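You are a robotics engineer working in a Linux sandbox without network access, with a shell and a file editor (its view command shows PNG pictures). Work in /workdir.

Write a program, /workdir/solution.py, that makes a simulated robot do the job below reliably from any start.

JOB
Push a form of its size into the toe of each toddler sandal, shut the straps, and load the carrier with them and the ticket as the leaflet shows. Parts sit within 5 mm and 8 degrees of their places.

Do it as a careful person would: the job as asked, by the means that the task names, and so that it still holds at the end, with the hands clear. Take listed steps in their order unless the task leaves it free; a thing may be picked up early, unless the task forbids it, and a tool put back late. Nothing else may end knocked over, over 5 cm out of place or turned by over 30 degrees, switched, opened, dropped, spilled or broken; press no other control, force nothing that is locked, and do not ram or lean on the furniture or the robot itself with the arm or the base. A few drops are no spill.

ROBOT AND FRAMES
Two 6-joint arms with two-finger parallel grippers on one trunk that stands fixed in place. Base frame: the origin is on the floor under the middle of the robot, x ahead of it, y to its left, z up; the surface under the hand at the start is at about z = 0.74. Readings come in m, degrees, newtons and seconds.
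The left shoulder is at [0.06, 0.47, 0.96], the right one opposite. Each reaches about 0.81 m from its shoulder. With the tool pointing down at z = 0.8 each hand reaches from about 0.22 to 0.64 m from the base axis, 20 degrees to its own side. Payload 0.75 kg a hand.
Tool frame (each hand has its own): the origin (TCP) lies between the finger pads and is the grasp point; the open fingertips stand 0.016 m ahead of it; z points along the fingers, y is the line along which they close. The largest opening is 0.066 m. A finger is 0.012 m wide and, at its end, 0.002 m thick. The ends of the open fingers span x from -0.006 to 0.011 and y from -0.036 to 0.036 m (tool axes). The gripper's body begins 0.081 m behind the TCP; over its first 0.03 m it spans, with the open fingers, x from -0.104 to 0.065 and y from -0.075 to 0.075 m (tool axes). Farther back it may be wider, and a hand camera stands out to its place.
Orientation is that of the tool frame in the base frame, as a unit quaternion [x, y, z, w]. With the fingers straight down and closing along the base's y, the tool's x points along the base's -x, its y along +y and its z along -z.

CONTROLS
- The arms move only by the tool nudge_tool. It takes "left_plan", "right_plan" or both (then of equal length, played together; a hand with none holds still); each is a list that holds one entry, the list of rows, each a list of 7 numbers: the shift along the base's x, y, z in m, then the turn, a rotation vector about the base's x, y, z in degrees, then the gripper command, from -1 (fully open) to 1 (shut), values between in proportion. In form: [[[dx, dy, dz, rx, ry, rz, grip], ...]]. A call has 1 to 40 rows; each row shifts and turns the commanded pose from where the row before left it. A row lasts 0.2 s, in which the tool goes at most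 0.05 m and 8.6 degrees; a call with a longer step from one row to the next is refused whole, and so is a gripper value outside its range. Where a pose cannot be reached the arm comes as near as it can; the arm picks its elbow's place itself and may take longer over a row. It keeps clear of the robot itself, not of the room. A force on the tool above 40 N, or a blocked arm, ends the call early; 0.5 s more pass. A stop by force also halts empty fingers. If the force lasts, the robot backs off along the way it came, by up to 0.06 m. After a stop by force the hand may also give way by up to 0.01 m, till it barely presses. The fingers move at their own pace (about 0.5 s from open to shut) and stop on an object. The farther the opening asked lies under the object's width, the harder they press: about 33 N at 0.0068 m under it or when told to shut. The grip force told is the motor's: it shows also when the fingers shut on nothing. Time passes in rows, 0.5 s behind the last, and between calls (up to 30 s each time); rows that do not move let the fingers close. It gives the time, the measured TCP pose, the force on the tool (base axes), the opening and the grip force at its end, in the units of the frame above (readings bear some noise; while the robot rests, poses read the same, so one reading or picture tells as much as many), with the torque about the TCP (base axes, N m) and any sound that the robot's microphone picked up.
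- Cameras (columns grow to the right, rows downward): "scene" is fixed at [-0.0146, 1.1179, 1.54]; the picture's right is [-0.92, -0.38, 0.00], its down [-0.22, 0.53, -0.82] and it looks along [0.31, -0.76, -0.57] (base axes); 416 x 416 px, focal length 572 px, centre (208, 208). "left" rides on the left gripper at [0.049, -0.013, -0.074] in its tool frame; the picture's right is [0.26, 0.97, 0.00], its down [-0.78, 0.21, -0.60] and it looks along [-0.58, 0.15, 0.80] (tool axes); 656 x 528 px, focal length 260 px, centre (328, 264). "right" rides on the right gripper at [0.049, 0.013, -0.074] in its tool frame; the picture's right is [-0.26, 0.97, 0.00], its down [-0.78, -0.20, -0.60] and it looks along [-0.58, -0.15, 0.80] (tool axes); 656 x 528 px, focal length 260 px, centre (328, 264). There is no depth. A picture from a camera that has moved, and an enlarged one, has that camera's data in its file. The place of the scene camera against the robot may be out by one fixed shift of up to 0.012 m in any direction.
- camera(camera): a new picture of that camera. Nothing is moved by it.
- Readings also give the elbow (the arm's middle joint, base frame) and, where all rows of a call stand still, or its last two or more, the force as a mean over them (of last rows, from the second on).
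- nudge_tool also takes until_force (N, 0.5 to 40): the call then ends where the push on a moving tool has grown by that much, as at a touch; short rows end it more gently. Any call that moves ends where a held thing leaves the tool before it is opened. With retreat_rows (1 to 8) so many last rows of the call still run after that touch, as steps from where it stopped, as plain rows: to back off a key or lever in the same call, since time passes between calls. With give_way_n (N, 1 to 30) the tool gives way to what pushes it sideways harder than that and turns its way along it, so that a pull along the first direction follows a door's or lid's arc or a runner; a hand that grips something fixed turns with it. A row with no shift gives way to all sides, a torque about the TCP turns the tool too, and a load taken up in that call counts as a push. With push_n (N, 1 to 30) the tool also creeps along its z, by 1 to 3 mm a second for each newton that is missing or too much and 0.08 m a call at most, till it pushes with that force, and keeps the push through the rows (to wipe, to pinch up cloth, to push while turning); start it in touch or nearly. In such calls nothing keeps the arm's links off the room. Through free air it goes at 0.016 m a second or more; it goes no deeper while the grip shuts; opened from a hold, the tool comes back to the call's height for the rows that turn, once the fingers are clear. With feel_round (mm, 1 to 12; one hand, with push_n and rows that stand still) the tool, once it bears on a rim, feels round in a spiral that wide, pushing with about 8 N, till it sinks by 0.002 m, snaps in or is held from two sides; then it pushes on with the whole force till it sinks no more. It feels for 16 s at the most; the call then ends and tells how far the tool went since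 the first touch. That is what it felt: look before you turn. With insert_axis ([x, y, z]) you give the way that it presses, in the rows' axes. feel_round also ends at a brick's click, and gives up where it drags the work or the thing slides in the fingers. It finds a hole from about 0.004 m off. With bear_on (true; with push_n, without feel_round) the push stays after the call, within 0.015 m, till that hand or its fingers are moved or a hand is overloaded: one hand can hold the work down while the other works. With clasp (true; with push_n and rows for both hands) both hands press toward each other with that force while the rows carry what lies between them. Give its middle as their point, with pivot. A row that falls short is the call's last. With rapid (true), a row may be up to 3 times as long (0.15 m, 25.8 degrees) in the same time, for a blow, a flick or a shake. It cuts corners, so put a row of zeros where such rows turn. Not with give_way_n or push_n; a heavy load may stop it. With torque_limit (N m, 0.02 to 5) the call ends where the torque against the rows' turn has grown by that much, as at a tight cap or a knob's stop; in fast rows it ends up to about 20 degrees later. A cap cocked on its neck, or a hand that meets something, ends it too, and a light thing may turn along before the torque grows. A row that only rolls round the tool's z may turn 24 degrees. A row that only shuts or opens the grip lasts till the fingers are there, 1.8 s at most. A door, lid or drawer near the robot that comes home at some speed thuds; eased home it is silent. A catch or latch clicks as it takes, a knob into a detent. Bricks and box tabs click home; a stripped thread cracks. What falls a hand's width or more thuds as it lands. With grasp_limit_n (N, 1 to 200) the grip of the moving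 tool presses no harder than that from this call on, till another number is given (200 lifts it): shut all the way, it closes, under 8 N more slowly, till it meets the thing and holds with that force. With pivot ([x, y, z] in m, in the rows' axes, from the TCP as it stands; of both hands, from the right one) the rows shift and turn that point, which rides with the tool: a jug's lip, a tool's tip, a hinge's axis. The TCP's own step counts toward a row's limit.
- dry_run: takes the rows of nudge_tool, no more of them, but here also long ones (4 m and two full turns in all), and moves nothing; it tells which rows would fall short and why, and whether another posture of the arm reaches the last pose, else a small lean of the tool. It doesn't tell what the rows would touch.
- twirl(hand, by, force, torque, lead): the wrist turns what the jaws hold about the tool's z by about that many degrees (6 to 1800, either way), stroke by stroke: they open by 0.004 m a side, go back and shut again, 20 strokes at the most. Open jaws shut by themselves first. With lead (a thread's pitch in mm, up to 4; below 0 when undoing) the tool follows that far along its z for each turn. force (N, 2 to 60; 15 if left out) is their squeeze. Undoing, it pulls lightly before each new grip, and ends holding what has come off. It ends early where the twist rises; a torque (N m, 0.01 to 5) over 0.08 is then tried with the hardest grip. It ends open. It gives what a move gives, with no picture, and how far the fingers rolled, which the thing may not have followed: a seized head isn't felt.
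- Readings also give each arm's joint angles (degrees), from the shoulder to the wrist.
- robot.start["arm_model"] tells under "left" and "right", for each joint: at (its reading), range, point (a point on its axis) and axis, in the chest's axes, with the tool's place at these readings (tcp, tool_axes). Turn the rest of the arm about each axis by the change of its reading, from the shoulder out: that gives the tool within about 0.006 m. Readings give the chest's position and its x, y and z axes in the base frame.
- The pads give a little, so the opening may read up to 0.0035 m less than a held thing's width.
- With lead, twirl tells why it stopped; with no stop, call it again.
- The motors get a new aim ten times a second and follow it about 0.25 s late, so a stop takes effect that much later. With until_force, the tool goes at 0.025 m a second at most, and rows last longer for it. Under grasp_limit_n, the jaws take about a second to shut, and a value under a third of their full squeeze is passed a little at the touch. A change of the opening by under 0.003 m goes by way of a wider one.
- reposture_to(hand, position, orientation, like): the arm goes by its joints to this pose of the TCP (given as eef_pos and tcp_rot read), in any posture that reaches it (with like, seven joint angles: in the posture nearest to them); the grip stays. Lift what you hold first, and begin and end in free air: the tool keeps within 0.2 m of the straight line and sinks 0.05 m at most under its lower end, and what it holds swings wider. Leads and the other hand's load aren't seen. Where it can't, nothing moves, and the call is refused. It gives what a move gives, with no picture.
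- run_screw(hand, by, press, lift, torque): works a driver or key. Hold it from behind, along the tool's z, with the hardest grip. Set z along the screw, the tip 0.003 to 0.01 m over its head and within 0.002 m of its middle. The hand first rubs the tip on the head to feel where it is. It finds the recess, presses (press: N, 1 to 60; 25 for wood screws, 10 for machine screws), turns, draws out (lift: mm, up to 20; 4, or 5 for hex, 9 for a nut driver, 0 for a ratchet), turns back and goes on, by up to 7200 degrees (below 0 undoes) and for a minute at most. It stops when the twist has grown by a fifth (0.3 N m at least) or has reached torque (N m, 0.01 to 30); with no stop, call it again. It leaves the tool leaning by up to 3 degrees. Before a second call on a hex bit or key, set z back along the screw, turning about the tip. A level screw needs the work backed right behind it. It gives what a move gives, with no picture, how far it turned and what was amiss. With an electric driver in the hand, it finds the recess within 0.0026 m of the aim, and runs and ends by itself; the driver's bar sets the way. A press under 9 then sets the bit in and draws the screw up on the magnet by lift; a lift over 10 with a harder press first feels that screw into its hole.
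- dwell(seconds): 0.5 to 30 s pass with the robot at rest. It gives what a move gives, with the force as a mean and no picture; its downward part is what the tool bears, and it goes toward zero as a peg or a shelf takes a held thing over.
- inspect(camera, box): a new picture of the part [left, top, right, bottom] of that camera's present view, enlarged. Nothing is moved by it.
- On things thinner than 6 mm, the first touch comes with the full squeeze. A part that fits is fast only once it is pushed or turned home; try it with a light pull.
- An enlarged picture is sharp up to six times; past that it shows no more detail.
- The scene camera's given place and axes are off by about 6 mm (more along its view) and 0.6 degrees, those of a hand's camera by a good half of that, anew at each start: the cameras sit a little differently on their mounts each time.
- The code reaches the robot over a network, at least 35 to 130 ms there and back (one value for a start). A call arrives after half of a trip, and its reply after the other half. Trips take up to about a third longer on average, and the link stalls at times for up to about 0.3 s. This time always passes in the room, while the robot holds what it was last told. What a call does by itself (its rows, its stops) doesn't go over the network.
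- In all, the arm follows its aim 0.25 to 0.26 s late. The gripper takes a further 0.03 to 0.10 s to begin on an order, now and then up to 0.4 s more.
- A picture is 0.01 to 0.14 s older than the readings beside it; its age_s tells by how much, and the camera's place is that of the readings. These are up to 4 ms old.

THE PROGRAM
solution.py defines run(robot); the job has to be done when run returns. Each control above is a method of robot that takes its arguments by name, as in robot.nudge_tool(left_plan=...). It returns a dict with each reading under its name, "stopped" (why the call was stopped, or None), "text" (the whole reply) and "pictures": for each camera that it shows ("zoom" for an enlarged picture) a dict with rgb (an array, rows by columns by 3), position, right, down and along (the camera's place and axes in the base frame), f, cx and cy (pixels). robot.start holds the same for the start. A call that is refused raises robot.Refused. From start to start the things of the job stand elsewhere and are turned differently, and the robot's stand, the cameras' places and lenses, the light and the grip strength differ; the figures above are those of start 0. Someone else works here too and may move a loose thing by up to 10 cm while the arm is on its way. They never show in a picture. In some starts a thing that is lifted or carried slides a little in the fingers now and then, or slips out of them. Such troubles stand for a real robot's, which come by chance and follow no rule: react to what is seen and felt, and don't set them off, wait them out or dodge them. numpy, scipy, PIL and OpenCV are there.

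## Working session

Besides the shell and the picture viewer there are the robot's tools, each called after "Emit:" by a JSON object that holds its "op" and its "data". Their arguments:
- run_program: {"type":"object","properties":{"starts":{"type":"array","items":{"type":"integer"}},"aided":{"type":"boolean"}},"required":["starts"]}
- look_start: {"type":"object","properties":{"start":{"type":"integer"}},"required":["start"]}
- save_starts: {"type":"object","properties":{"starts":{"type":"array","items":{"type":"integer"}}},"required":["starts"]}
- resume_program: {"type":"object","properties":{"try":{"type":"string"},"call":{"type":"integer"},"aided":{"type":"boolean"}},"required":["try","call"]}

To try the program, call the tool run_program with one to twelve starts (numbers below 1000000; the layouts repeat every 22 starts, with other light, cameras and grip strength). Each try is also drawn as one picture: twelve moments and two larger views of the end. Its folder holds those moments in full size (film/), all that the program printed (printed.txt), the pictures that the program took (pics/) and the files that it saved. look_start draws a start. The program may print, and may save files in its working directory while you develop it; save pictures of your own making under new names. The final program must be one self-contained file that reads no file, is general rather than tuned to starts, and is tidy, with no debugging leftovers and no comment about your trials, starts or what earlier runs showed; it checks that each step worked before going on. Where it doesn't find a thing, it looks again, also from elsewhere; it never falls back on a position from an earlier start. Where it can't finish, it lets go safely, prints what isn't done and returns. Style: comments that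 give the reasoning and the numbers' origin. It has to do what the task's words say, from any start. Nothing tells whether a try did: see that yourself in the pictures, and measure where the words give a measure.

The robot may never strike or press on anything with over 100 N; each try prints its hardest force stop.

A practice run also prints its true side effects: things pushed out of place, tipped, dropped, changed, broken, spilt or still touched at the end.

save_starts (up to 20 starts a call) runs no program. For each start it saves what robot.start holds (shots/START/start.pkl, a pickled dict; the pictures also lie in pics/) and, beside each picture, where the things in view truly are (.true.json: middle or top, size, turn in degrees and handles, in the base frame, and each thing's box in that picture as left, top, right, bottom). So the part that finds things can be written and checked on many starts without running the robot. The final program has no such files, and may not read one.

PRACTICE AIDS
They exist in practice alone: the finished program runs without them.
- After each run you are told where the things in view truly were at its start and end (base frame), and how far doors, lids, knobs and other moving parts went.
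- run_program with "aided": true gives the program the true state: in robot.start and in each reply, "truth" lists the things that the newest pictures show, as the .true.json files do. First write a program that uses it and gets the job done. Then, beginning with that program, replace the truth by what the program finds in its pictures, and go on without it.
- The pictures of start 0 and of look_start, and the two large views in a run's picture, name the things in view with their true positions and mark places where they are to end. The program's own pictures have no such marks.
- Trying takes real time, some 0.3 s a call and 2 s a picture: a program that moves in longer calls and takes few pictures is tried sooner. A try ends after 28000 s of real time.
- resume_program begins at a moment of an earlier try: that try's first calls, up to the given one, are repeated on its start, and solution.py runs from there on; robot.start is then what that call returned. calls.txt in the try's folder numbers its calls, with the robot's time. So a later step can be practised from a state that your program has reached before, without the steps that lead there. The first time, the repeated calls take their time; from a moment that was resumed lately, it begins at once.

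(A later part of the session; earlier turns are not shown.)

```bash
cd /workdir && cat src/p3*.py src/p4*.py
```

```text
# ---------------------------------------------------------------- pictures

def stated_camera_pose(picture):
    axes = np.c_[picture["right"], picture["down"], picture["along"]]
    return frame(picture["position"], Rotation.from_matrix(axes).as_matrix())


class View:
    """A hand camera's picture, balanced so that the table is (1, 1, 1), with the joint angles it was taken at."""

    def __init__(self, arm, picture, wide):
        self.arm, self.opening = arm, arm.opening
        self.joints = arm.ideal_joints(stated_camera_pose(picture) @ inv(arm.mount))
        self.focal, self.centre = picture["f"], np.array([picture["cx"], picture["cy"]])
        rgb = picture["rgb"].astype(np.float32)
        if wide:
            arm.whites.append(table_colour(rgb))
        self.image = rgb / np.median(arm.whites, axis=0).astype(np.float32)
        self.size = np.array(rgb.shape[1::-1])
        self.pose = arm.camera_pose(self.joints)
        self.tool = arm.tool_pose(self.joints)
        self.fingers = finger_mask(self)

    def project(self, points, pose=None):
        local = apply(inv(self.pose if pose is None else pose), points)
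        return local[..., :2] / np.maximum(local[..., 2:], 0.005) * self.focal + self.centre

    def colours_at(self, points):
        """The colours where the points would show; those outside the picture or behind the fingers are left out."""
        pixels = self.project(points)
        at = pixels[lookup(self.fingers, pixels) == 0].astype(int)
        return self.image[at[:, 1], at[:, 0]]

    def on_plane(self, pixels, z):
        """Where the rays through the pixels meet the level plane at height z."""
        rays = np.c_[(pixels - self.centre) / self.focal, np.ones(len(pixels))] @ self.pose[:3, :3].T
        return self.pose[:3, 3] + rays * (z - self.pose[2, 3]) / np.minimum(rays[:, 2:], -1e-3)


def table_colour(rgb):
    """The typical colour of the bright, nearly grey pixels."""
    pixels = rgb[::4, ::4].reshape(-1, 3)
    level = pixels.mean(axis=1)
    greyish = np.ptp(pixels, axis=1) < 0.22 * level
    if greyish.sum() < 50:
        return np.float32([190, 190, 190])
    return np.median(pixels[greyish & (level >= 0.75 * np.percentile(level[greyish], 97))], axis=0)


def sample(image, pixels):
    """Bilinear values at a two-dimensional array of pixel positions; NaN outside the picture."""
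    at = pixels.astype(np.float32) - 0.5
    return cv2.remap(image, at[..., 0], at[..., 1], cv2.INTER_LINEAR,
                     borderMode=cv2.BORDER_CONSTANT, borderValue=(np.nan,) * 4)


def blueness(image):
    return (image[..., 2] - image[..., 0]) / (image.mean(axis=-1) + 0.1)


def find_edges(view, pixels, normals, reach, inside, outside):
    """Along each normal, the strongest change of colour with `inside` colour before and `outside` colour after it.

    Returns the offsets in pixels and which of them were found.
    """
    steps = np.arange(-round(reach) - 3.5, round(reach) + 3.6, 0.5)
    colours = sample(view.image, pixels[:, None] + steps[:, None] * normals[:, None])
    change = colours[:, 9:-5] - colours[:, 5:-9]
    # Changes of hue count more than those of brightness, which shadows cause too.
    strength = np.sqrt(np.sum(change ** 2, axis=-1) + 12 * np.var(change, axis=-1))
    score = np.nan_to_num(strength * (inside(colours[:, :-14]) & outside(colours[:, 14:])))
    best = np.clip(score.argmax(axis=1), 1, score.shape[1] - 2)
    before, peak, after = (strength[np.arange(len(best)), best + k] for k in (-1, 0, 1))
    offsets = steps[7:-7][best] + 0.25 * np.clip((before - after) / np.minimum(before - 2 * peak + after, -1e-6), -2, 2)
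    found = (score.max(axis=1) > 0.1) & (peak >= before) & (peak >= after) & np.isfinite(offsets)
    return offsets, found


# ---------------------------------------------------------------- the carrier

# The carrier's frame: origin on the table under its middle, x toward the toes, y toward pocket 24 L.
PLATE_HALF, PLATE_CORNER, PLATE_TOP = np.array([0.108, 0.21]), 0.012, 0.012


def plate_outline():
    quarter = np.linspace(0, np.pi / 2, 8)
    arcs = [(PLATE_HALF - PLATE_CORNER) * sign + PLATE_CORNER * np.c_[np.cos(quarter + k * np.pi / 2),
                                                                      np.sin(quarter + k * np.pi / 2)]
            for k, sign in enumerate([(1, 1), (-1, 1), (-1, -1), (1, -1)])]
    points = resample(np.vstack(arcs), 0.005)
    along = unit(np.roll(points, -1, axis=0) - np.roll(points, 1, axis=0))
    return at_height(points, 0), at_height(along, 0), at_height(along[:, ::-1] * (1, -1), 0)


def is_plate(colours):
    return (blueness(colours) > 0.14) & (colours[..., 1] > colours[..., 0])


def is_table(colours):
    level = colours.mean(axis=-1)
    return (level > 0.55) & (np.ptp(colours, axis=-1) < 0.16 * level)


def brightness(colours):
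    return colours.mean(axis=-1)


def rough_carrier_pose(view):
    """The carrier from the largest blue patch; None unless all of it is in the picture."""
    smooth = cv2.GaussianBlur(view.image, (0, 0), 1.2)
    blue = (is_plate(smooth) & (brightness(smooth) > 0.22)).astype(np.uint8)
    outlines, _ = cv2.findContours(cv2.morphologyEx(blue, cv2.MORPH_OPEN, np.ones((5, 5), np.uint8)),
                                   cv2.RETR_EXTERNAL, cv2.CHAIN_APPROX_NONE)
    if not outlines:
        return None
    outline = view.on_plane(max(outlines, key=cv2.contourArea)[:, 0] + 0.5, TABLE + PLATE_TOP)
    (x, y), sides, angle = cv2.minAreaRect(outline[:, :2].astype(np.float32))
    # Before calibration the camera's tilt can stretch the plate by about a fifth.
    if np.abs(np.sort(sides) / (2 * PLATE_HALF) - 1).max() > 0.25:
        return None
    return flat(x, y, (angle + (90 if sides[0] > sides[1] else 0)) * DEG)


def fit_plate(view, carrier, reaches):
    """The camera's pose in the carrier's frame, from the plate's outline.

    Returns that pose and a matrix that turns an error of it into standard deviations,
    or None if too little of the outline fits.
    """
    base, along, outward = plate_outline()
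    guess = inv(carrier) @ view.pose
    x = np.zeros(6)
    for reach in reaches:
        camera = guess @ small_motion(x)
        # Where the plate's side faces the camera, the silhouette is its lower edge.
        hidden = np.sum((camera[:3, 3] - base) * outward, axis=1) < 0
        points = at_height(base, PLATE_TOP * hidden)
        pixels = view.project(points, camera)
        normals = unit(view.project(points + MM * along, camera) - pixels)[:, ::-1] * (1, -1)
        normals *= np.sign(np.sum(normals * (view.project(points + MM * outward, camera) - pixels), axis=1))[:, None]
        offsets, found = find_edges(view, pixels, normals, reach, is_plate, is_table)
        if found.sum() < 40:
            return None
        points, normals, edges = points[found], normals[found], (pixels + offsets[:, None] * normals)[found]

        def misfit(x):
            off = np.sum((view.project(points, guess @ small_motion(x)) - edges) * normals, axis=1)
            return np.r_[off, x * reach / 6 / np.repeat([0.03, 0.1], 3)]

        fit = least_squares(misfit, x, loss="cauchy", f_scale=reach / 6, x_scale=0.01)
        x = fit.x
    good = np.abs(fit.fun[:-6]) < 0.7
    if good.sum() < 40 or good.mean() < 0.7:
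        return None
    # Neighbouring edge points err alike, so each counts as 0.5 px; the arm model itself is good to 0.2 mm and 0.06 degrees.
    spread = 0.5 ** 2 * np.linalg.inv(fit.jac.T @ fit.jac) + np.diag(np.repeat([0.2 * MM, 0.06 * DEG], 3) ** 2)
    return guess @ small_motion(x), np.linalg.inv(np.linalg.cholesky(spread))


def adjust(arms, sightings, carriers):
    """Solve for both arms' errors and the carrier's places so that all sightings of it agree.

    A sighting is (arm, joint angles, index into carriers, camera pose in the carrier's frame, weight).
    Updates arms and carriers in place and returns each sighting's misfit in standard deviations.
    """
    count = len(ERROR_SIZES)

    def unpack(x):
        errors = {arm: x[k * count:(k + 1) * count] * ERROR_SIZES for k, arm in enumerate(arms)}
        return errors, [flat(*place) for place in x[len(arms) * count:].reshape(-1, 3) * 0.01]

    def misfits(x):
        errors, places = unpack(x)
        rows = []
        for arm, joints, index, seen, weight in sightings:
            off = inv(places[index] @ seen) @ arm.camera_pose(joints, errors[arm])
            rows.append(weight @ np.r_[off[:3, 3], cv2.Rodrigues(off[:3, :3])[0][:, 0]])
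        return np.array(rows)

    start = np.r_[np.concatenate([arm.errors / ERROR_SIZES for arm in arms]),
                  np.ravel([(T[0, 3], T[1, 3], yaw_of(T)) for T in carriers]) / 0.01]
    x = least_squares(lambda x: np.r_[misfits(x).ravel(), x[:len(arms) * count]], start, method="lm").x
    errors, carriers[:] = unpack(x)
    for arm in arms:
        arm.errors = errors[arm]
    return np.linalg.norm(misfits(x), axis=1) / np.sqrt(6)


# ---------------------------------------------------------------- shapes

# Things are modelled as unions of convex parts. The numbers (mm) were fitted to outlines in
# calibrated close-ups of size 24; size 21 is the same shape, scaled by the ratio of the lengths.
SCALE = {24: 1.0, 21: 0.895}
FOOTBED = 12.5
BALL = unit(np.array([p for p in itertools.product((-1.0, 0.0, 1.0), repeat=3) if any(p)]))


def rounded(first, last, count, *fullness):
    """An arc of the unit circle, squared off the more the farther `fullness` is above 2."""
    angles = np.linspace(first, last, count) * DEG
    arc = np.c_[np.cos(angles), np.sin(angles)]
    return np.sign(arc) * np.abs(arc) ** (2 / np.array(fullness))


def mirrored(points):
    return np.vstack([points, points[::-1] * (1, -1, 1)])


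def dome(rim, heights, arch, base):
    """Copies of an arch, stood on the points (x, half width) of a rim."""
    return np.array([(x, width * y, base + height * z) for (x, width), height in zip(rim, heights) for y, z in arch])


def box(x, y, z):
    return np.array(list(itertools.product(x, y, z)), float)


# The padded edge of the heel wall, from its front end to the middle of the back.
COLLAR = CubicSpline(range(-3, 4), [(-35.5, 33.4, 46.2), (-58.3, 27.2, 45.3), (-70.5, 17.8, 48.1), (-75.7, 0, 54.6),
                                    (-70.5, -17.8, 48.1), (-58.3, -27.2, 45.3), (-35.5, -33.4, 46.2)])
VAMP_EDGE = 23.6


def sandal_parts(size, foot):
    """Sole, toe cap and three pieces of the heel wall. x points to the toe; foot is 1 for left and -1 for right."""
    rim = np.r_[rounded(0, 90, 15, 3.2, 2.7) * (61.5, 36.2), rounded(95, 180, 15, 2.7, 2.85) * (101.3, 36.2)] + (19.9, 0)
    sole = mirrored(np.vstack([at_height(rim, 0.6), at_height(rim, 13.6)]))
    cap = rounded(0, 90, 12, 3.2, 2.7)
    heights = (36.8 - 11.2 * cap[:, 0]) * cap[:, 1] ** 0.7
    toe = dome(cap * (57.2, 35.5) + (VAMP_EDGE, 0), heights, rounded(0, 180, 13, 3.65, 2.2), 13.6)
    top = COLLAR(np.linspace(-3, 3, 13))
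    bottom = at_height(top * (1.113, 0.98, 1) + (4.1, 0, 0), 16.6)
    heel = [(np.r_[top[k:k + 5], bottom[k:k + 5]][:, None] + 3 * BALL).reshape(-1, 3) for k in (0, 4, 8)]
    for part in sole, toe:      # the toe is drawn toward the inner side
        part[:, 1] -= foot * 4.8 * np.clip((part[:, 0] - 19) / 62.4, 0, 1) ** 2.35
    return [part * SCALE[size] * MM for part in (sole, toe, *heel)]


# The strap is a stiff band on a hinge at the sandal's inner side; its line is given across the sandal, as it stands open.
HINGE, STRAP_OPEN, STRAP_EDGES = np.array([36.0, 21.0]), 95 * DEG, (-2.0, 19.5)
STRAP_LINE = np.array([(36, 21), (52, 21), (68, 27), (79, 42), (82, 58), (77, 75), (62, 88), (45, 89)])
STRAP_TAB = (42, 97)


def strap_points(size, foot, angle, line=STRAP_LINE):
    """Points of the strap's middle line, with the strap open by this angle."""
    across = (line - HINGE) @ rot(2, STRAP_OPEN - angle)[:2, :2].T + HINGE
    return np.c_[np.full(len(line), np.mean(STRAP_EDGES)), across * (-foot, 1)] * SCALE[size] * MM


def strap_parts(size, foot, angle):
    line = strap_points(size, foot, angle)
    edges = box(np.subtract(STRAP_EDGES, np.mean(STRAP_EDGES)) * SCALE[size], (-1, 1), (-1, 1)) * MM
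    return [(line[k:k + 2, None] + edges).reshape(-1, 3) for k in range(len(line) - 1)]


FORM_HALF_LENGTH, FORM_HEIGHT = 37.5, 34.5


def strips(shell, width):
    """A shell, given as arches one behind the other, cut lengthwise into convex parts."""
    return [shell[:, k:k + width + 1].reshape(-1, 3) for k in range(0, shell.shape[1] - 1, width)]


def form_shell(size):
    """x points to the form's nose; its open rear, 2.4 mm thick, leans back to the lip."""
    nose = rounded(0, 90, 12, 2.2)
    arch = np.array([(1, 0), (0.61, 0.65), (0.48, 0.85), (0.31, 0.96), (0, 1)])
    arch = np.r_[arch, arch[-2::-1] * (-1, 1)]
    front = dome(nose * (43.5, 25.6) - (6, 0), (29.4 - 6.6 * nose[:, 0]) * nose[:, 1] ** 0.62, arch, 0)
    rear = np.c_[-20.4 - 17.1 * arch[:, 1], arch * (25.6, FORM_HEIGHT)]
    return np.vstack([front, rear * (1, 0.91, 0.93), rear]).reshape(-1, len(arch), 3) * SCALE[size] * MM


FORM_LABEL = np.array([(x, y, z - 0.022 * y * y) for x, z in [(-36.3, 34.5), (-26.6, 33)] for y in (-8, -4, 0, 4, 8)])


# A finger's cross-section (mm, tool axes) by the height above the TCP, measured in side views:
# height, least x, greatest x, inner face and outer face from half the opening.
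FINGER = np.array([(-16, -4, 8, 0, 2), (0, -10, 11, 1.4, 8.5), (20, -19, 16, 3, 19.5), (30, -23, 19, 4, 25),
                   (45, -30, 27, 5, 27), (70, -30, 27, 5, 27)], float)


def finger_parts(opening):
    points = np.vstack([box((x0, x1), (inner, outer), [-h]) for h, x0, x1, inner, outer in FINGER]) * MM
    return [(points + (0, opening / 2, 0)) * (1, side, 1) for side in (1, -1)]
```

```bash
cd /workdir && cat src/p5*.py src/p6*.py
```

```text
# ---------------------------------------------------------------- fitting outlines

def hull_of(view, points):
    return cv2.convexHull(view.project(points).astype(np.float32))[:, 0]


def covered(view, parts, grow=0):
    """Mask of the pixels that convex parts (given in the table's frame) cover."""
    mask = np.zeros(view.size[::-1], np.uint8)
    for part in parts:
        hull = np.round(hull_of(view, part).clip(-2e4, 2e4) - 0.5).astype(np.int32)
        cv2.fillConvexPoly(mask, hull, 1)
        if grow:
            cv2.polylines(mask, [hull], True, 1, 2 * grow)
    return mask


def lookup(mask, pixels, beyond=1):
    """The mask's values at the pixels, and `beyond` outside the picture."""
    at = np.floor(pixels).astype(int)
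    inside = np.all((at >= 0) & (at < mask.shape[::-1]), axis=1)
    values = np.full(len(at), beyond, mask.dtype)
    values[inside] = mask[at[inside, 1], at[inside, 0]]
    return values


def finger_mask(view):
    pieces = [apply(view.tool, finger[k:k + 8]) for finger in finger_parts(view.opening) for k in range(0, 20, 4)]
    return covered(view, pieces, grow=int(view.focal / 80))


def outline(view, parts, spacing):
    """Points on the silhouette of a union of convex parts, their pixels and the outward normals."""
    points, normals = [], []
    for part in parts:
        pixels = view.project(part).astype(np.float32)
        corners = cv2.convexHull(pixels, returnPoints=False)[:, 0]
        following = np.roll(corners, -1)
        sides = pixels[following] - pixels[corners]
        ends = np.r_[0, np.cumsum(np.linalg.norm(sides, axis=1).clip(max=1000))]     # sides may run far out of the picture
        at = np.arange(spacing / 2, ends[-1], spacing)
        k = np.searchsorted(ends, at) - 1
        share = ((at - ends[k]) / (ends[k + 1] - ends[k]))[:, None]
        points.append((1 - share) * part[corners[k]] + share * part[following[k]])
        normals.append(unit(sides[k])[:, ::-1] * (1, -1))
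    points, normals = np.vstack(points), np.vstack(normals)
    pixels = view.project(points)
    free = lookup(covered(view, parts), pixels + 3 * normals) == 0
    return points[free], pixels[free], normals[free]


ON_TABLE = np.array([0.03, 0.03, 1e-5, 1e-5, 1e-5, 0.5])


def fit_outline(views, thing, reaches, freedom=ON_TABLE, about=None, hiding=()):
    """Move a thing's shape until its outlines lie on the edges in the views.

    reaches: how far (mm) to search in each round.
    freedom: how far the thing may be off along and round the axes of the frame `about` (its own by default).
    hiding: convex parts of other things that may cover it.
    Returns the pose, the share of the visible outline that fits, and that outline's length.
    """
    pose, about = thing.pose, thing.pose if about is None else about
    masks = [view.fingers | covered(view, hiding, grow=int(view.focal / 100)) for view in views]
    x = np.zeros(6)
    for reach in reaches:
        motion = about @ small_motion(x) @ inv(about)
        rows, visible = [], 0
        for (view, mask), (parts, colours) in itertools.product(zip(views, masks), thing.outlines):
            placed = [apply(motion @ pose, part) for part in parts]
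            pixel = np.linalg.norm(view.pose[:3, 3] - (motion @ pose)[:3, 3]) / view.focal
            points, pixels, normals = outline(view, placed, max(2 * MM / pixel, 2))
            seen = lookup(mask, pixels) == 0
            if not seen.any():
                continue
            visible += seen.sum()
            points, pixels, normals = points[seen], pixels[seen], normals[seen]
            offsets, found = find_edges(view, pixels, normals, max(reach * MM / pixel, 1.5), *colours)
            # An edge and the camera span a plane, in which the shape's point should lie.
            edges = (pixels + offsets[:, None] * normals - view.centre)[found] / view.focal
            planes = unit(np.c_[normals[found], -np.sum(edges * normals[found], axis=1)]) @ view.pose[:3, :3].T
            noise = np.hypot(0.4 * MM, 0.4 * pixel)       # the shapes' error, and the edges'
            rows.append(np.c_[apply(inv(motion @ about), points[found]), planes @ about[:3, :3],
                              planes @ (view.pose[:3, 3] - about[:3, 3]), np.full(len(planes), noise)])
        rows = np.vstack(rows + [np.zeros((0, 8))])
        if len(rows) < 8:
            return pose, 0.0, 0.0
        points, planes, levels, noise = rows[:, :3], rows[:, 3:6], rows[:, 6], rows[:, 7]
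        for _ in range(5):
            turned = points @ exp_rot(x[3:]).T
            misfit = np.sum((turned + x[:3]) * planes, axis=1) - levels
            # Neighbouring points err alike, so that about ten of them count as one.
            weights = 0.1 / (noise ** 2 + (0.15 * reach * MM) ** 2) / (1 + (misfit / (noise + 0.15 * reach * MM)) ** 2)
            slopes = np.c_[planes, np.cross(turned, planes)]
            x = x - np.linalg.solve(slopes.T * weights @ slopes + np.diag(freedom ** -2.0),
                                    slopes.T @ (weights * misfit) + x / freedom ** 2)
    share = np.sum(np.abs(misfit) < 2.5 * noise) / visible
    return about @ small_motion(x) @ inv(about) @ pose, share, visible * 2 * MM


def pinkness(colours):
    return (colours[..., 0] - colours[..., 1]) / (brightness(colours) + 0.1)


def is_pink(colours):
    return (pinkness(colours) > 0.08) & (colours[..., 2] > colours[..., 1])


def is_yellow(colours):
    return (blueness(colours) < -0.08) & (colours[..., 1] - colours[..., 2] > 0.6 * (colours[..., 0] - colours[..., 1]))


def is_orange(colours):
    return (pinkness(colours) > 0.16) & (colours[..., 2] - colours[..., 1] < 0.1 * (colours[..., 0] - colours[..., 1])) & ~is_yellow(colours)


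def is_pale(colours):
    return colours.min(axis=-1) > 0.5


def is_deep(colours):
    return colours.min(axis=-1) < 0.5


def is_black(colours, most=0.36):
    return (brightness(colours) < most) & (np.ptp(colours, axis=-1) < 0.075)


def is_glossy_black(colours):
    return is_black(colours, 0.6)


def is_not_black(colours):
    return ~is_black(colours, 0.4)


def is_grey(colours):
    return (brightness(colours) > 0.25) & (np.abs(blueness(colours)) < 0.12) & (np.abs(pinkness(colours)) < 0.08)


def is_not_orange(colours):
    return ~is_orange(colours)


def is_ground(colours):
    """Table or plate, also in shadow."""
    return (brightness(colours) > 0.1) & (pinkness(colours) < 0.06) & (blueness(colours) > -0.06)


SANDAL_COLOUR = {24: is_pink, 21: is_yellow}


# ---------------------------------------------------------------- room to move

# The hand behind the fingers (mm, tool axes), measured in pictures of one hand taken by the other:
# rail, camera, camera bracket, motor, wrist. Each is grown by 4 mm, since it swings more than the tips do.
HAND_BODY = [box((x0 - 4, x1 + 4), (-y - 4, y + 4), (4 - near, -4 - far)) * MM for x0, x1, y, near, far in [
    (-30, 22, 75, 68, 90), (22, 66, 25, 62, 100), (-120, -42, 25, 92, 145), (-42, 28, 32, 90, 200), (-45, 45, 45, 160, 245)]]
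TIP_EDGE = mm((-4, 0, 16), (8, 0, 16))


class Solid:
    """A union of convex parts, kept as their face planes."""

    def __init__(self, parts=()):
        self.corners, self.faces = np.vstack([np.zeros((0, 3)), *parts]), []
        for part in parts:
            planes = ConvexHull(part).equations
            alike = np.triu(planes[:, :3] @ planes[:, :3].T > 0.997, 1).any(axis=0)
            self.faces.append(planes[~alike].astype(np.float32))

    def joined(self, other, pose):
        both = Solid()
        both.corners = np.vstack([self.corners, apply(pose, other.corners)])
        both.faces = self.faces + [(planes @ inv(pose)).astype(np.float32) for planes in other.faces]
        return both

    def lowest(self, poses):
        poses = np.asarray(poses)
        return (poses[..., 2, :3] @ self.corners.T).min(axis=-1) + poses[..., 2, 3]

    def room(self, poses, beads, enough=0.03):
        """At each pose, the distance to the nearest of the beads (x, y, z, radius), up to `enough`."""
        shape, poses = np.shape(poses)[:-2], np.reshape(poses, (-1, 4, 4))
        room = np.full(len(poses), enough)
        low, high = self.corners.min(axis=0) - enough, self.corners.max(axis=0) + enough
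        for first in range(0, len(poses), 50):
            some = poses[first:first + 50]
            local = ((beads[:, :3] - some[:, None, :3, 3]) @ some[:, :3, :3]).astype(np.float32)
            which, bead = np.nonzero(np.all((local > low) & (local < high), axis=-1))
            points = np.vstack([local[which, bead].T, np.ones(len(bead), np.float32)])
            distances = np.min([(planes @ points).max(axis=0) for planes in self.faces], axis=0)
            np.minimum.at(room, first + which, distances - beads[bead, 3])
        return room.reshape(shape)


@functools.lru_cache(None)
def hand_solid(opening_mm):
    fingers = finger_parts(opening_mm * MM)
    return Solid([piece for finger in fingers for piece in (finger[:8], finger[4:])] + HAND_BODY)


def hand(opening):
    return hand_solid(round(opening / MM))


BODY = Solid(HAND_BODY)


def beads(line, radius, step):
    """Balls (x, y, z, radius) strung along a polyline."""
    points = resample(np.asarray(line, float), step, closed=False)
    return np.c_[points, np.full(len(points), radius)]


def ring(half_x, half_y, z):
    return [(x * half_x, y * half_y, z) for x, y in [(1, 1), (-1, 1), (-1, -1), (1, -1), (1, 1)]]


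def tips_at(point, R):
    """The tool's pose with the lower corner of the fingertips' edge at the point; near upright, its middle."""
    share = np.clip(0.5 - 3 * R[2, 0], 0, 1)
    return frame(point - R @ (TIP_EDGE[0] + share * (TIP_EDGE[1] - TIP_EDGE[0])), R)


def leaning(lean, turned):
    """The tips swung toward +x by `lean`, with the hand's camera facing +x or, if `turned`, -x."""
    return pointing(np.pi, -lean) if turned else pointing(0, lean)


def awkwardness(lean, turned):
    """A hand is best tilted some 20 degrees with its camera underneath: the long bracket is then out of the way."""
    return abs((-lean if turned else lean) - 20 * DEG) / (40 * DEG)


# ---------------------------------------------------------------- things

class Thing:
    """Something on the table: its outline, beads that fill it for clearances, and the holds it offers.

    A hold is a tool pose in the thing's frame. `colours` tests for the thing and for its background.
    `pale` and `deep` are points that look whitish and that do not; they tell its two ends apart.
    """
    name, pose, parts, own_beads, colours, pale, deep = "", None, (), None, None, None, None
    holds, hold_costs = None, None
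    play = np.r_[3 * MM, 1 * MM, 3 * MM, 0.06, 0.15, 0.1]       # how it may shift and turn between the pads (tool axes)
    rest = 0.0      # the height of its origin above what it stands on

    def offer(self, holds):
        """Of these (hold, cost), keep those in which the hand's body is well off the table."""
        self.holds, self.hold_costs = map(np.array, zip(*(entry for entry in holds if BODY.lowest(entry[0]) > 8 * MM)))

    @property
    def beads(self):
        return np.c_[apply(self.pose, self.own_beads[:, :3]), self.own_beads[:, 3]]

    @property
    def outlines(self):
        """Sets of convex parts whose silhouettes show, each with the tests for the colours inside and outside."""
        return [(self.parts, self.colours)]

    @property
    def bulk(self):
        return self.parts

    @property
    def placed(self):
        return [apply(self.pose, part) for part in self.bulk]

    @property
    def middle(self):
        corners = np.vstack(self.parts)
        return (corners.min(axis=0) + corners.max(axis=0)) / 2

    @property
    def radius(self):
        return np.linalg.norm(np.vstack(self.bulk) - self.middle, axis=1).max()

    def solid(self):
        return Solid(self.bulk)

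    def colours_in(self, views, points):
        return np.vstack([view.colours_at(apply(self.pose, points)) for view in views])

    def evidence(self, views):
        """What speaks for this pose besides the silhouette."""
        if self.pale is None:
            return 0
        pale, deep = (self.colours_in(views, points).min(axis=1) for points in (self.pale, self.deep))
        return 0.4 * (pale.mean() - deep.mean()) if len(pale) and len(deep) else 0

    def at(self, pose):
        moved = copy.copy(self)
        moved.pose = pose
        return moved


WALL_PINCHES = [(2.62, 15), (1.7, 33)]     # places along COLLAR, and the angle at which the wall lies between the pads


class Sandal(Thing):
    approach_opening, grip_force, held_opening = 0.026, 200, (0.002, 0.009)
    play = np.r_[2 * MM, 1 * MM, 2 * MM, 0.02, 0.04, 0.06]

    def __init__(self, size, foot, pose=None):
        self.size, self.foot, self.pose, self.scale = size, foot, pose, SCALE[size]
        self.name = f"sandal {size} {'L' if foot > 0 else 'R'}"
        self.parts, self.strap, self.form = sandal_parts(size, foot), STRAP_OPEN, None
        self.stuffed = self.latched = False         # whether its form is known to be home, and its strap to have caught
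        self.colours = SANDAL_COLOUR[size], is_ground
        collar = COLLAR(np.linspace(-3, 3, 25))
        seam = at_height(collar * (1.113, 0.98, 1) + (4.1, 0, 0), 16.6)
        arch = rounded(0, 180, 25, 3.65, 2.2)
        lines = [beads(collar, 3, 4), beads([collar[0], seam[0]], 3, 3), beads([collar[-1], seam[-1]], 3, 3),
                 beads((2 * collar + seam) / 3, 1.5, 7), beads((collar + 2 * seam) / 3, 1.5, 7),
                 beads([(-80, 0, 36), (-92, 0, 43)], 6, 5),                                     # pull tab
                 *[beads([(0, y, 19), (18, y, 19)], 2.5, 4) for y in (-35, 35)],                # hinge and catch
                 beads(np.c_[np.full(25, VAMP_EDGE + 1), arch * (34, 37.5) + (0, 13.6)], 1.7, 3)]
        self.pale = collar * self.scale * MM
        self.deep = np.vstack([box((-40, -20, 0), (-12, 12), [FOOTBED]), box((62, 68), (-12, 0, 12), [32])]) * self.scale * MM
        sole, toe = self.parts[:2]
        self.piping = [(self.pale[k:k + 3, None] + 3 * self.scale * MM * BALL).reshape(-1, 3) for k in range(0, 24, 2)]
        self.piping += strips(toe.reshape(-1, 13, 3), 2)
        self.body_beads = np.vstack([np.vstack(lines) * self.scale * MM,
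                                     np.c_[np.vstack([sole[30:90], toe[:-13:2]]), np.zeros(132)]])
        # One finger inside the heel wall and one outside, 16 mm down from its edge: a thin wall between
        # flat pads can take the full squeeze, and neither strap nor toe is covered.
        # The pads' middle is 2 mm toward the camera. With the camera behind the heel, it sees more of the sandal.
        holds = []
        for (place, heading), side, lean, turned in itertools.product(WALL_PINCHES, (1, -1), np.arange(-50, 51, 10) * DEG, (0, 1)):
            pinched = frame(COLLAR(-side * place) * self.scale * MM - mm(0, 0, 8), rot(2, side * heading * DEG) @ leaning(lean, turned))
            holds.append((pinched @ frame(mm(-2, 0, -7)), awkwardness(lean, turned) + 1.5 * (place < 2) + 2 * turned))
        self.offer(holds)

    @property
    def own_beads(self):
        line = strap_points(self.size, self.foot, self.strap, np.vstack([STRAP_LINE, STRAP_TAB]))
        return np.vstack([self.body_beads] + [beads(line + mm(x * self.scale, 0, 0), 1.5 * MM, 4 * MM) for x in (-9.5, 0, 9.5)])

    @property
    def form_home(self):
        """The pose of a form whose nose has met the end of the toe, measured in close-ups."""
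        return self.pose @ frame(mm(40, 0, FOOTBED) * self.scale)

    @property
    def outlines(self):
        """The yellow pair's cream piping hardly shows against the table, but well against the inside."""
        return super().outlines + [(self.piping, (is_pale, is_deep))] * (self.size == 21)

    @property
    def bulk(self):
        return self.parts + strap_parts(self.size, self.foot, self.strap)

    def strap_angle(self, views):
        """How far the strap is open, to about 6 degrees: it is pale but for a dark stripe along its outside."""
        line = resample(STRAP_LINE[2:], 3, closed=False)

        def score(angle):
            middle = strap_points(self.size, self.foot, angle, line)
            outward = np.cross(np.gradient(middle, axis=0), (self.foot, 0, 0))
            total = 0
            for view in views:
                outside = np.sum((apply(inv(self.pose), view.pose[:3, 3]) - middle) * outward, axis=1) > 0
                across = np.array([(-8.5, 8.5, -13.5, 0 if facing else 13.5) for facing in outside]) * self.scale * MM
                pixels = view.project(apply(self.pose, middle[:, None] + across[..., None] * (1, 0, 0)))
                seen = lookup(view.fingers, pixels.reshape(-1, 2)).reshape(-1, 4).max(axis=1) == 0
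                total += np.nansum(sample(view.image, pixels).min(axis=-1).clip(0.3, 0.6)[seen] @ (1, 1, -1, -1))
            return total

        return max(np.arange(0, 126, 2) * DEG, key=score)


class Form(Thing):
    # The walls slope, so that a hard squeeze shoots the form out of the fingers.
    grip_force, colours = 8, (is_black, is_not_black)

    def __init__(self, size, pose=None):
        self.size, self.pose, self.scale, self.name = size, pose, SCALE[size], f"form {size}"
        shell = form_shell(size)
        self.parts, self.width = strips(shell, 2), 0.0516 * self.scale
        self.solid = Solid([shell.reshape(-1, 3)])
        self.approach_opening = self.width + 0.013
        self.held_opening = self.width - 0.0045, self.width + 0.002
        self.pale = box((-34, -31, -28), (-3, 0, 3), [33]) * self.scale * MM        # the size label
        self.deep = box((22, 26, 30), (-4, 0, 4), [14]) * self.scale * MM
        self.own_beads = np.vstack([np.c_[self.solid.corners, np.zeros(len(self.solid.corners))], beads(shell[-1], 0, 2.5 * MM)])
        # Across the widest place, just above the rim, where the walls are steepest.
        self.offer((tips_at(mm(-4 * self.scale, 0, 2), leaning(lean, turned)), awkwardness(lean, turned))
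                   for lean in np.arange(-45, 46, 5) * DEG for turned in (0, 1) if awkwardness(lean, turned) < 1.05)

    @property
    def outlines(self):
        return [(self.parts, (is_glossy_black, is_not_black)), ([FORM_LABEL * self.scale * MM], (is_pale, is_glossy_black))]


class Ticket(Thing):
    """The origin is at the middle of the lower edge, x square to the card. Both faces are printed alike."""
    name, approach_opening, grip_force, held_opening = "ticket", FULL_OPENING, 12, (0.038, 0.056)
    parts, rest = [box((-1, 1), (-27, 27), (0, 75)) * MM], 0.0075      # in its stand
    own_beads = np.vstack([beads([(0, -26, z), (0, 26, z)], 1, 6) for z in np.linspace(1, 74, 12)]) * MM

    def __init__(self, pose=None):
        self.pose, self.colours = pose, (is_orange, is_not_orange)
        # By the side edges: only so can the hand lie back toward its shoulder, which the far stand needs.
        self.offer((frame(mm(0, 0, z), pointing((face + skew) * DEG, lean * DEG)), abs(skew) / 10 + abs(lean - 40) / 40 + (z - 62) / 10)
                   for face in (0, 180) for skew in range(-30, 31, 5) for lean in range(10, 71, 5) for z in (62, 69))

    def evidence(self, views):
        """The blue stand shows under it."""
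        colours = self.colours_in(views, box((-20, 0, 20), (-35, 35), [0]) * MM)
        return 0.6 * is_plate(colours).mean() - 0.2 if len(colours) else 0


class Stand(Thing):
    name = "ticket stand"
    colours = is_plate, is_table
    parts = [box((-25, 25), (-40, 40), (0, 8)) * MM, box((-9, 9), (-32, 32), (0, 24)) * MM]
    own_beads = np.vstack([beads(ring(25, 40, 8), 0, 7), beads(ring(9, 32, 24), 0, 7)]) * MM


SLOT_DEPTH = 0.016      # of the ticket's stand and of its holder


class Holder(Thing):
    """The white block on the carrier that takes the ticket; the origin is at the bottom of its slot."""
    name, colours, parts = "ticket holder", (is_grey, is_plate), [box((-9, 9), (-32, 32), (0, 16)) * MM]


class Carrier(Thing):
    name, colours = "carrier", (is_plate, is_table)
    # Where the sandals' origins and the ticket's lower edge belong, measured in calibrated close-ups.
    pockets = {(24, 1): frame(mm(-12, 157.5, 7)), (24, -1): frame(mm(-12, 45.5, 7)),
               (21, 1): frame(mm(-20.2, -58, 7)), (21, -1): frame(mm(-20.2, -158.5, 7))}
    slot = frame(mm(90.1, -108.1, 12))
    parts = [np.vstack([at_height(plate_outline()[0][::2], z) for z in (0, PLATE_TOP)]), apply(slot, Holder.parts[0])]
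    own_beads = np.vstack([beads(ring(108, 210, 12), 0, 7), beads(ring(9, 32, 16) + slot[:3, 3] / MM, 0, 5)]) * MM

    @property
    def holder_beads(self):
        return self.beads[self.own_beads[:, 2] > PLATE_TOP + MM]

    def place_of(self, sandal):
        return self.pose @ self.pockets[sandal.size, sandal.foot]


# ---------------------------------------------------------------- finding things

class Patch:
    """What a view shows round a point, redrawn as a map on the level plane through it."""

    def __init__(self, view, centre, cells, cell, hiding):
        self.eye, self.level, self.cell = view.pose[:3, 3], centre[2], cell
        self.size, self.corner = np.array([cells, cells]), centre[:2] - cells * cell / 2
        x, y = np.meshgrid(*(self.corner[:, None] + (np.arange(cells) + 0.5) * cell))
        pixels = view.project(np.dstack([x, y, np.full_like(x, self.level)]))
        self.seen = lookup(view.fingers, pixels.reshape(-1, 2)).reshape(cells, cells) + covered(self, hiding) == 0
        self.colours = np.nan_to_num(sample(view.image, pixels))

    def project(self, points):
        rays = points - self.eye
        return (self.eye[:2] + rays[:, :2] * (self.level - self.eye[2]) / np.minimum(rays[:, 2:], -0.01) - self.corner) / self.cell


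def search(views, guesses, slack, hiding=()):
    """Slide the silhouette of each guess (a thing at a pose; all about one place) over the views, by up to `slack`.

    Returns each guess's best (score, thing), the best first. A silhouette that is full of the thing's
    colour in all views, with none of it round about, scores 1.
    """
    first = guesses[0]
    cell, centre = first.radius / 30, apply(first.pose, first.middle)
    border = int(slack / cell) + 1
    patches = [Patch(view, centre, 90 + 2 * border, cell, hiding) for view in views]
    maps = [[(test(patch.colours) & patch.seen).astype(np.float32) for test in first.colours] for patch in patches]
    found = []
    for thing in guesses:
        scores, shown, parts = 0, 0, thing.placed
        for patch, (own, ground) in zip(patches, maps):
            inside = covered(patch, parts)[border:-border, border:-border].astype(np.float32)
            around = cv2.dilate(inside, np.ones((11, 11), np.uint8)) - inside
            inside, around = inside / max(inside.sum(), 1), around / max(around.sum(), 1)
            scores += cv2.matchTemplate(own - ground / 2, inside, cv2.TM_CCORR) - cv2.matchTemplate(own, around, cv2.TM_CCORR)
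            shown += np.sum(inside * patch.seen[border:-border, border:-border])
        _, score, _, at = cv2.minMaxLoc(scores / max(shown, 0.4))
        thing = thing.at(shifted(thing.pose, np.r_[np.subtract(at, border) * cell, 0]))
        found.append((score + thing.evidence(views), thing))
    return sorted(found, key=lambda entry: -entry[0])


def shown(view, thing):
    """The share of the thing that is in the picture and not behind the fingers."""
    return np.mean(lookup(view.fingers, view.project(thing.beads[:, :3])) == 0)


def blobs(view, thing):
    """Where on the table there are patches of the thing's colour that are about as large as it."""
    mask = (thing.colours[0](cv2.GaussianBlur(view.image, (0, 0), 1)) & (view.fingers == 0)).astype(np.uint8)
    _, _, stats, centres = cv2.connectedComponentsWithStats(cv2.morphologyEx(mask, cv2.MORPH_CLOSE, np.ones((5, 5), np.uint8)))
    radius = thing.radius
    for area, place in zip(stats[1:, cv2.CC_STAT_AREA], view.on_plane(centres[1:], TABLE + thing.rest + thing.middle[2])):
        span = radius * view.focal / apply(inv(view.pose), place)[2]
        # Only within the arms' reach, and not on the robot's own platform.
        if 0.15 < area / span ** 2 < 5 and 0.2 < place[0] < 0.85 and abs(place[1]) < 0.7:
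            yield place[:2]


def refine(views, thing, freedom=ON_TABLE, about=None, hiding=()):
    """Fit the thing to the views, and score the fit by area and edges: (score, thing)."""
    pose, share, _ = fit_outline(views, thing, (9, 6, 4, 2), freedom, about, hiding)
    return search(views, [thing.at(pose)], 0, hiding)[0][0] + share / 2, thing.at(pose)


def identify(views, kinds, pose, turns=24):
    """Which of the kinds stands with its middle near the pose's origin, and how: the best few (score, thing)."""
    guesses = [thing.at(pose @ frame(R=rot(2, 2 * np.pi * k / turns)) @ frame(-thing.middle * (1, 1, 0)))
               for thing in kinds for k in range(turns)]
    views = sorted((view for view in views if shown(view, guesses[0]) > 0.5),
                   key=lambda view: gap(view.pose, pose)[0] - shown(view, guesses[0]))[:3]
    distinct = []
    for score, thing in search(views, guesses, 0.03) if views else []:
        if score > 0.3 and all(thing.name != other.name or gap(thing.pose, other.pose)[1] > 40 * DEG for other in distinct):
            distinct.append(thing)
    return sorted((refine(views, thing) for thing in distinct[:4]), key=lambda entry: -entry[0])
```

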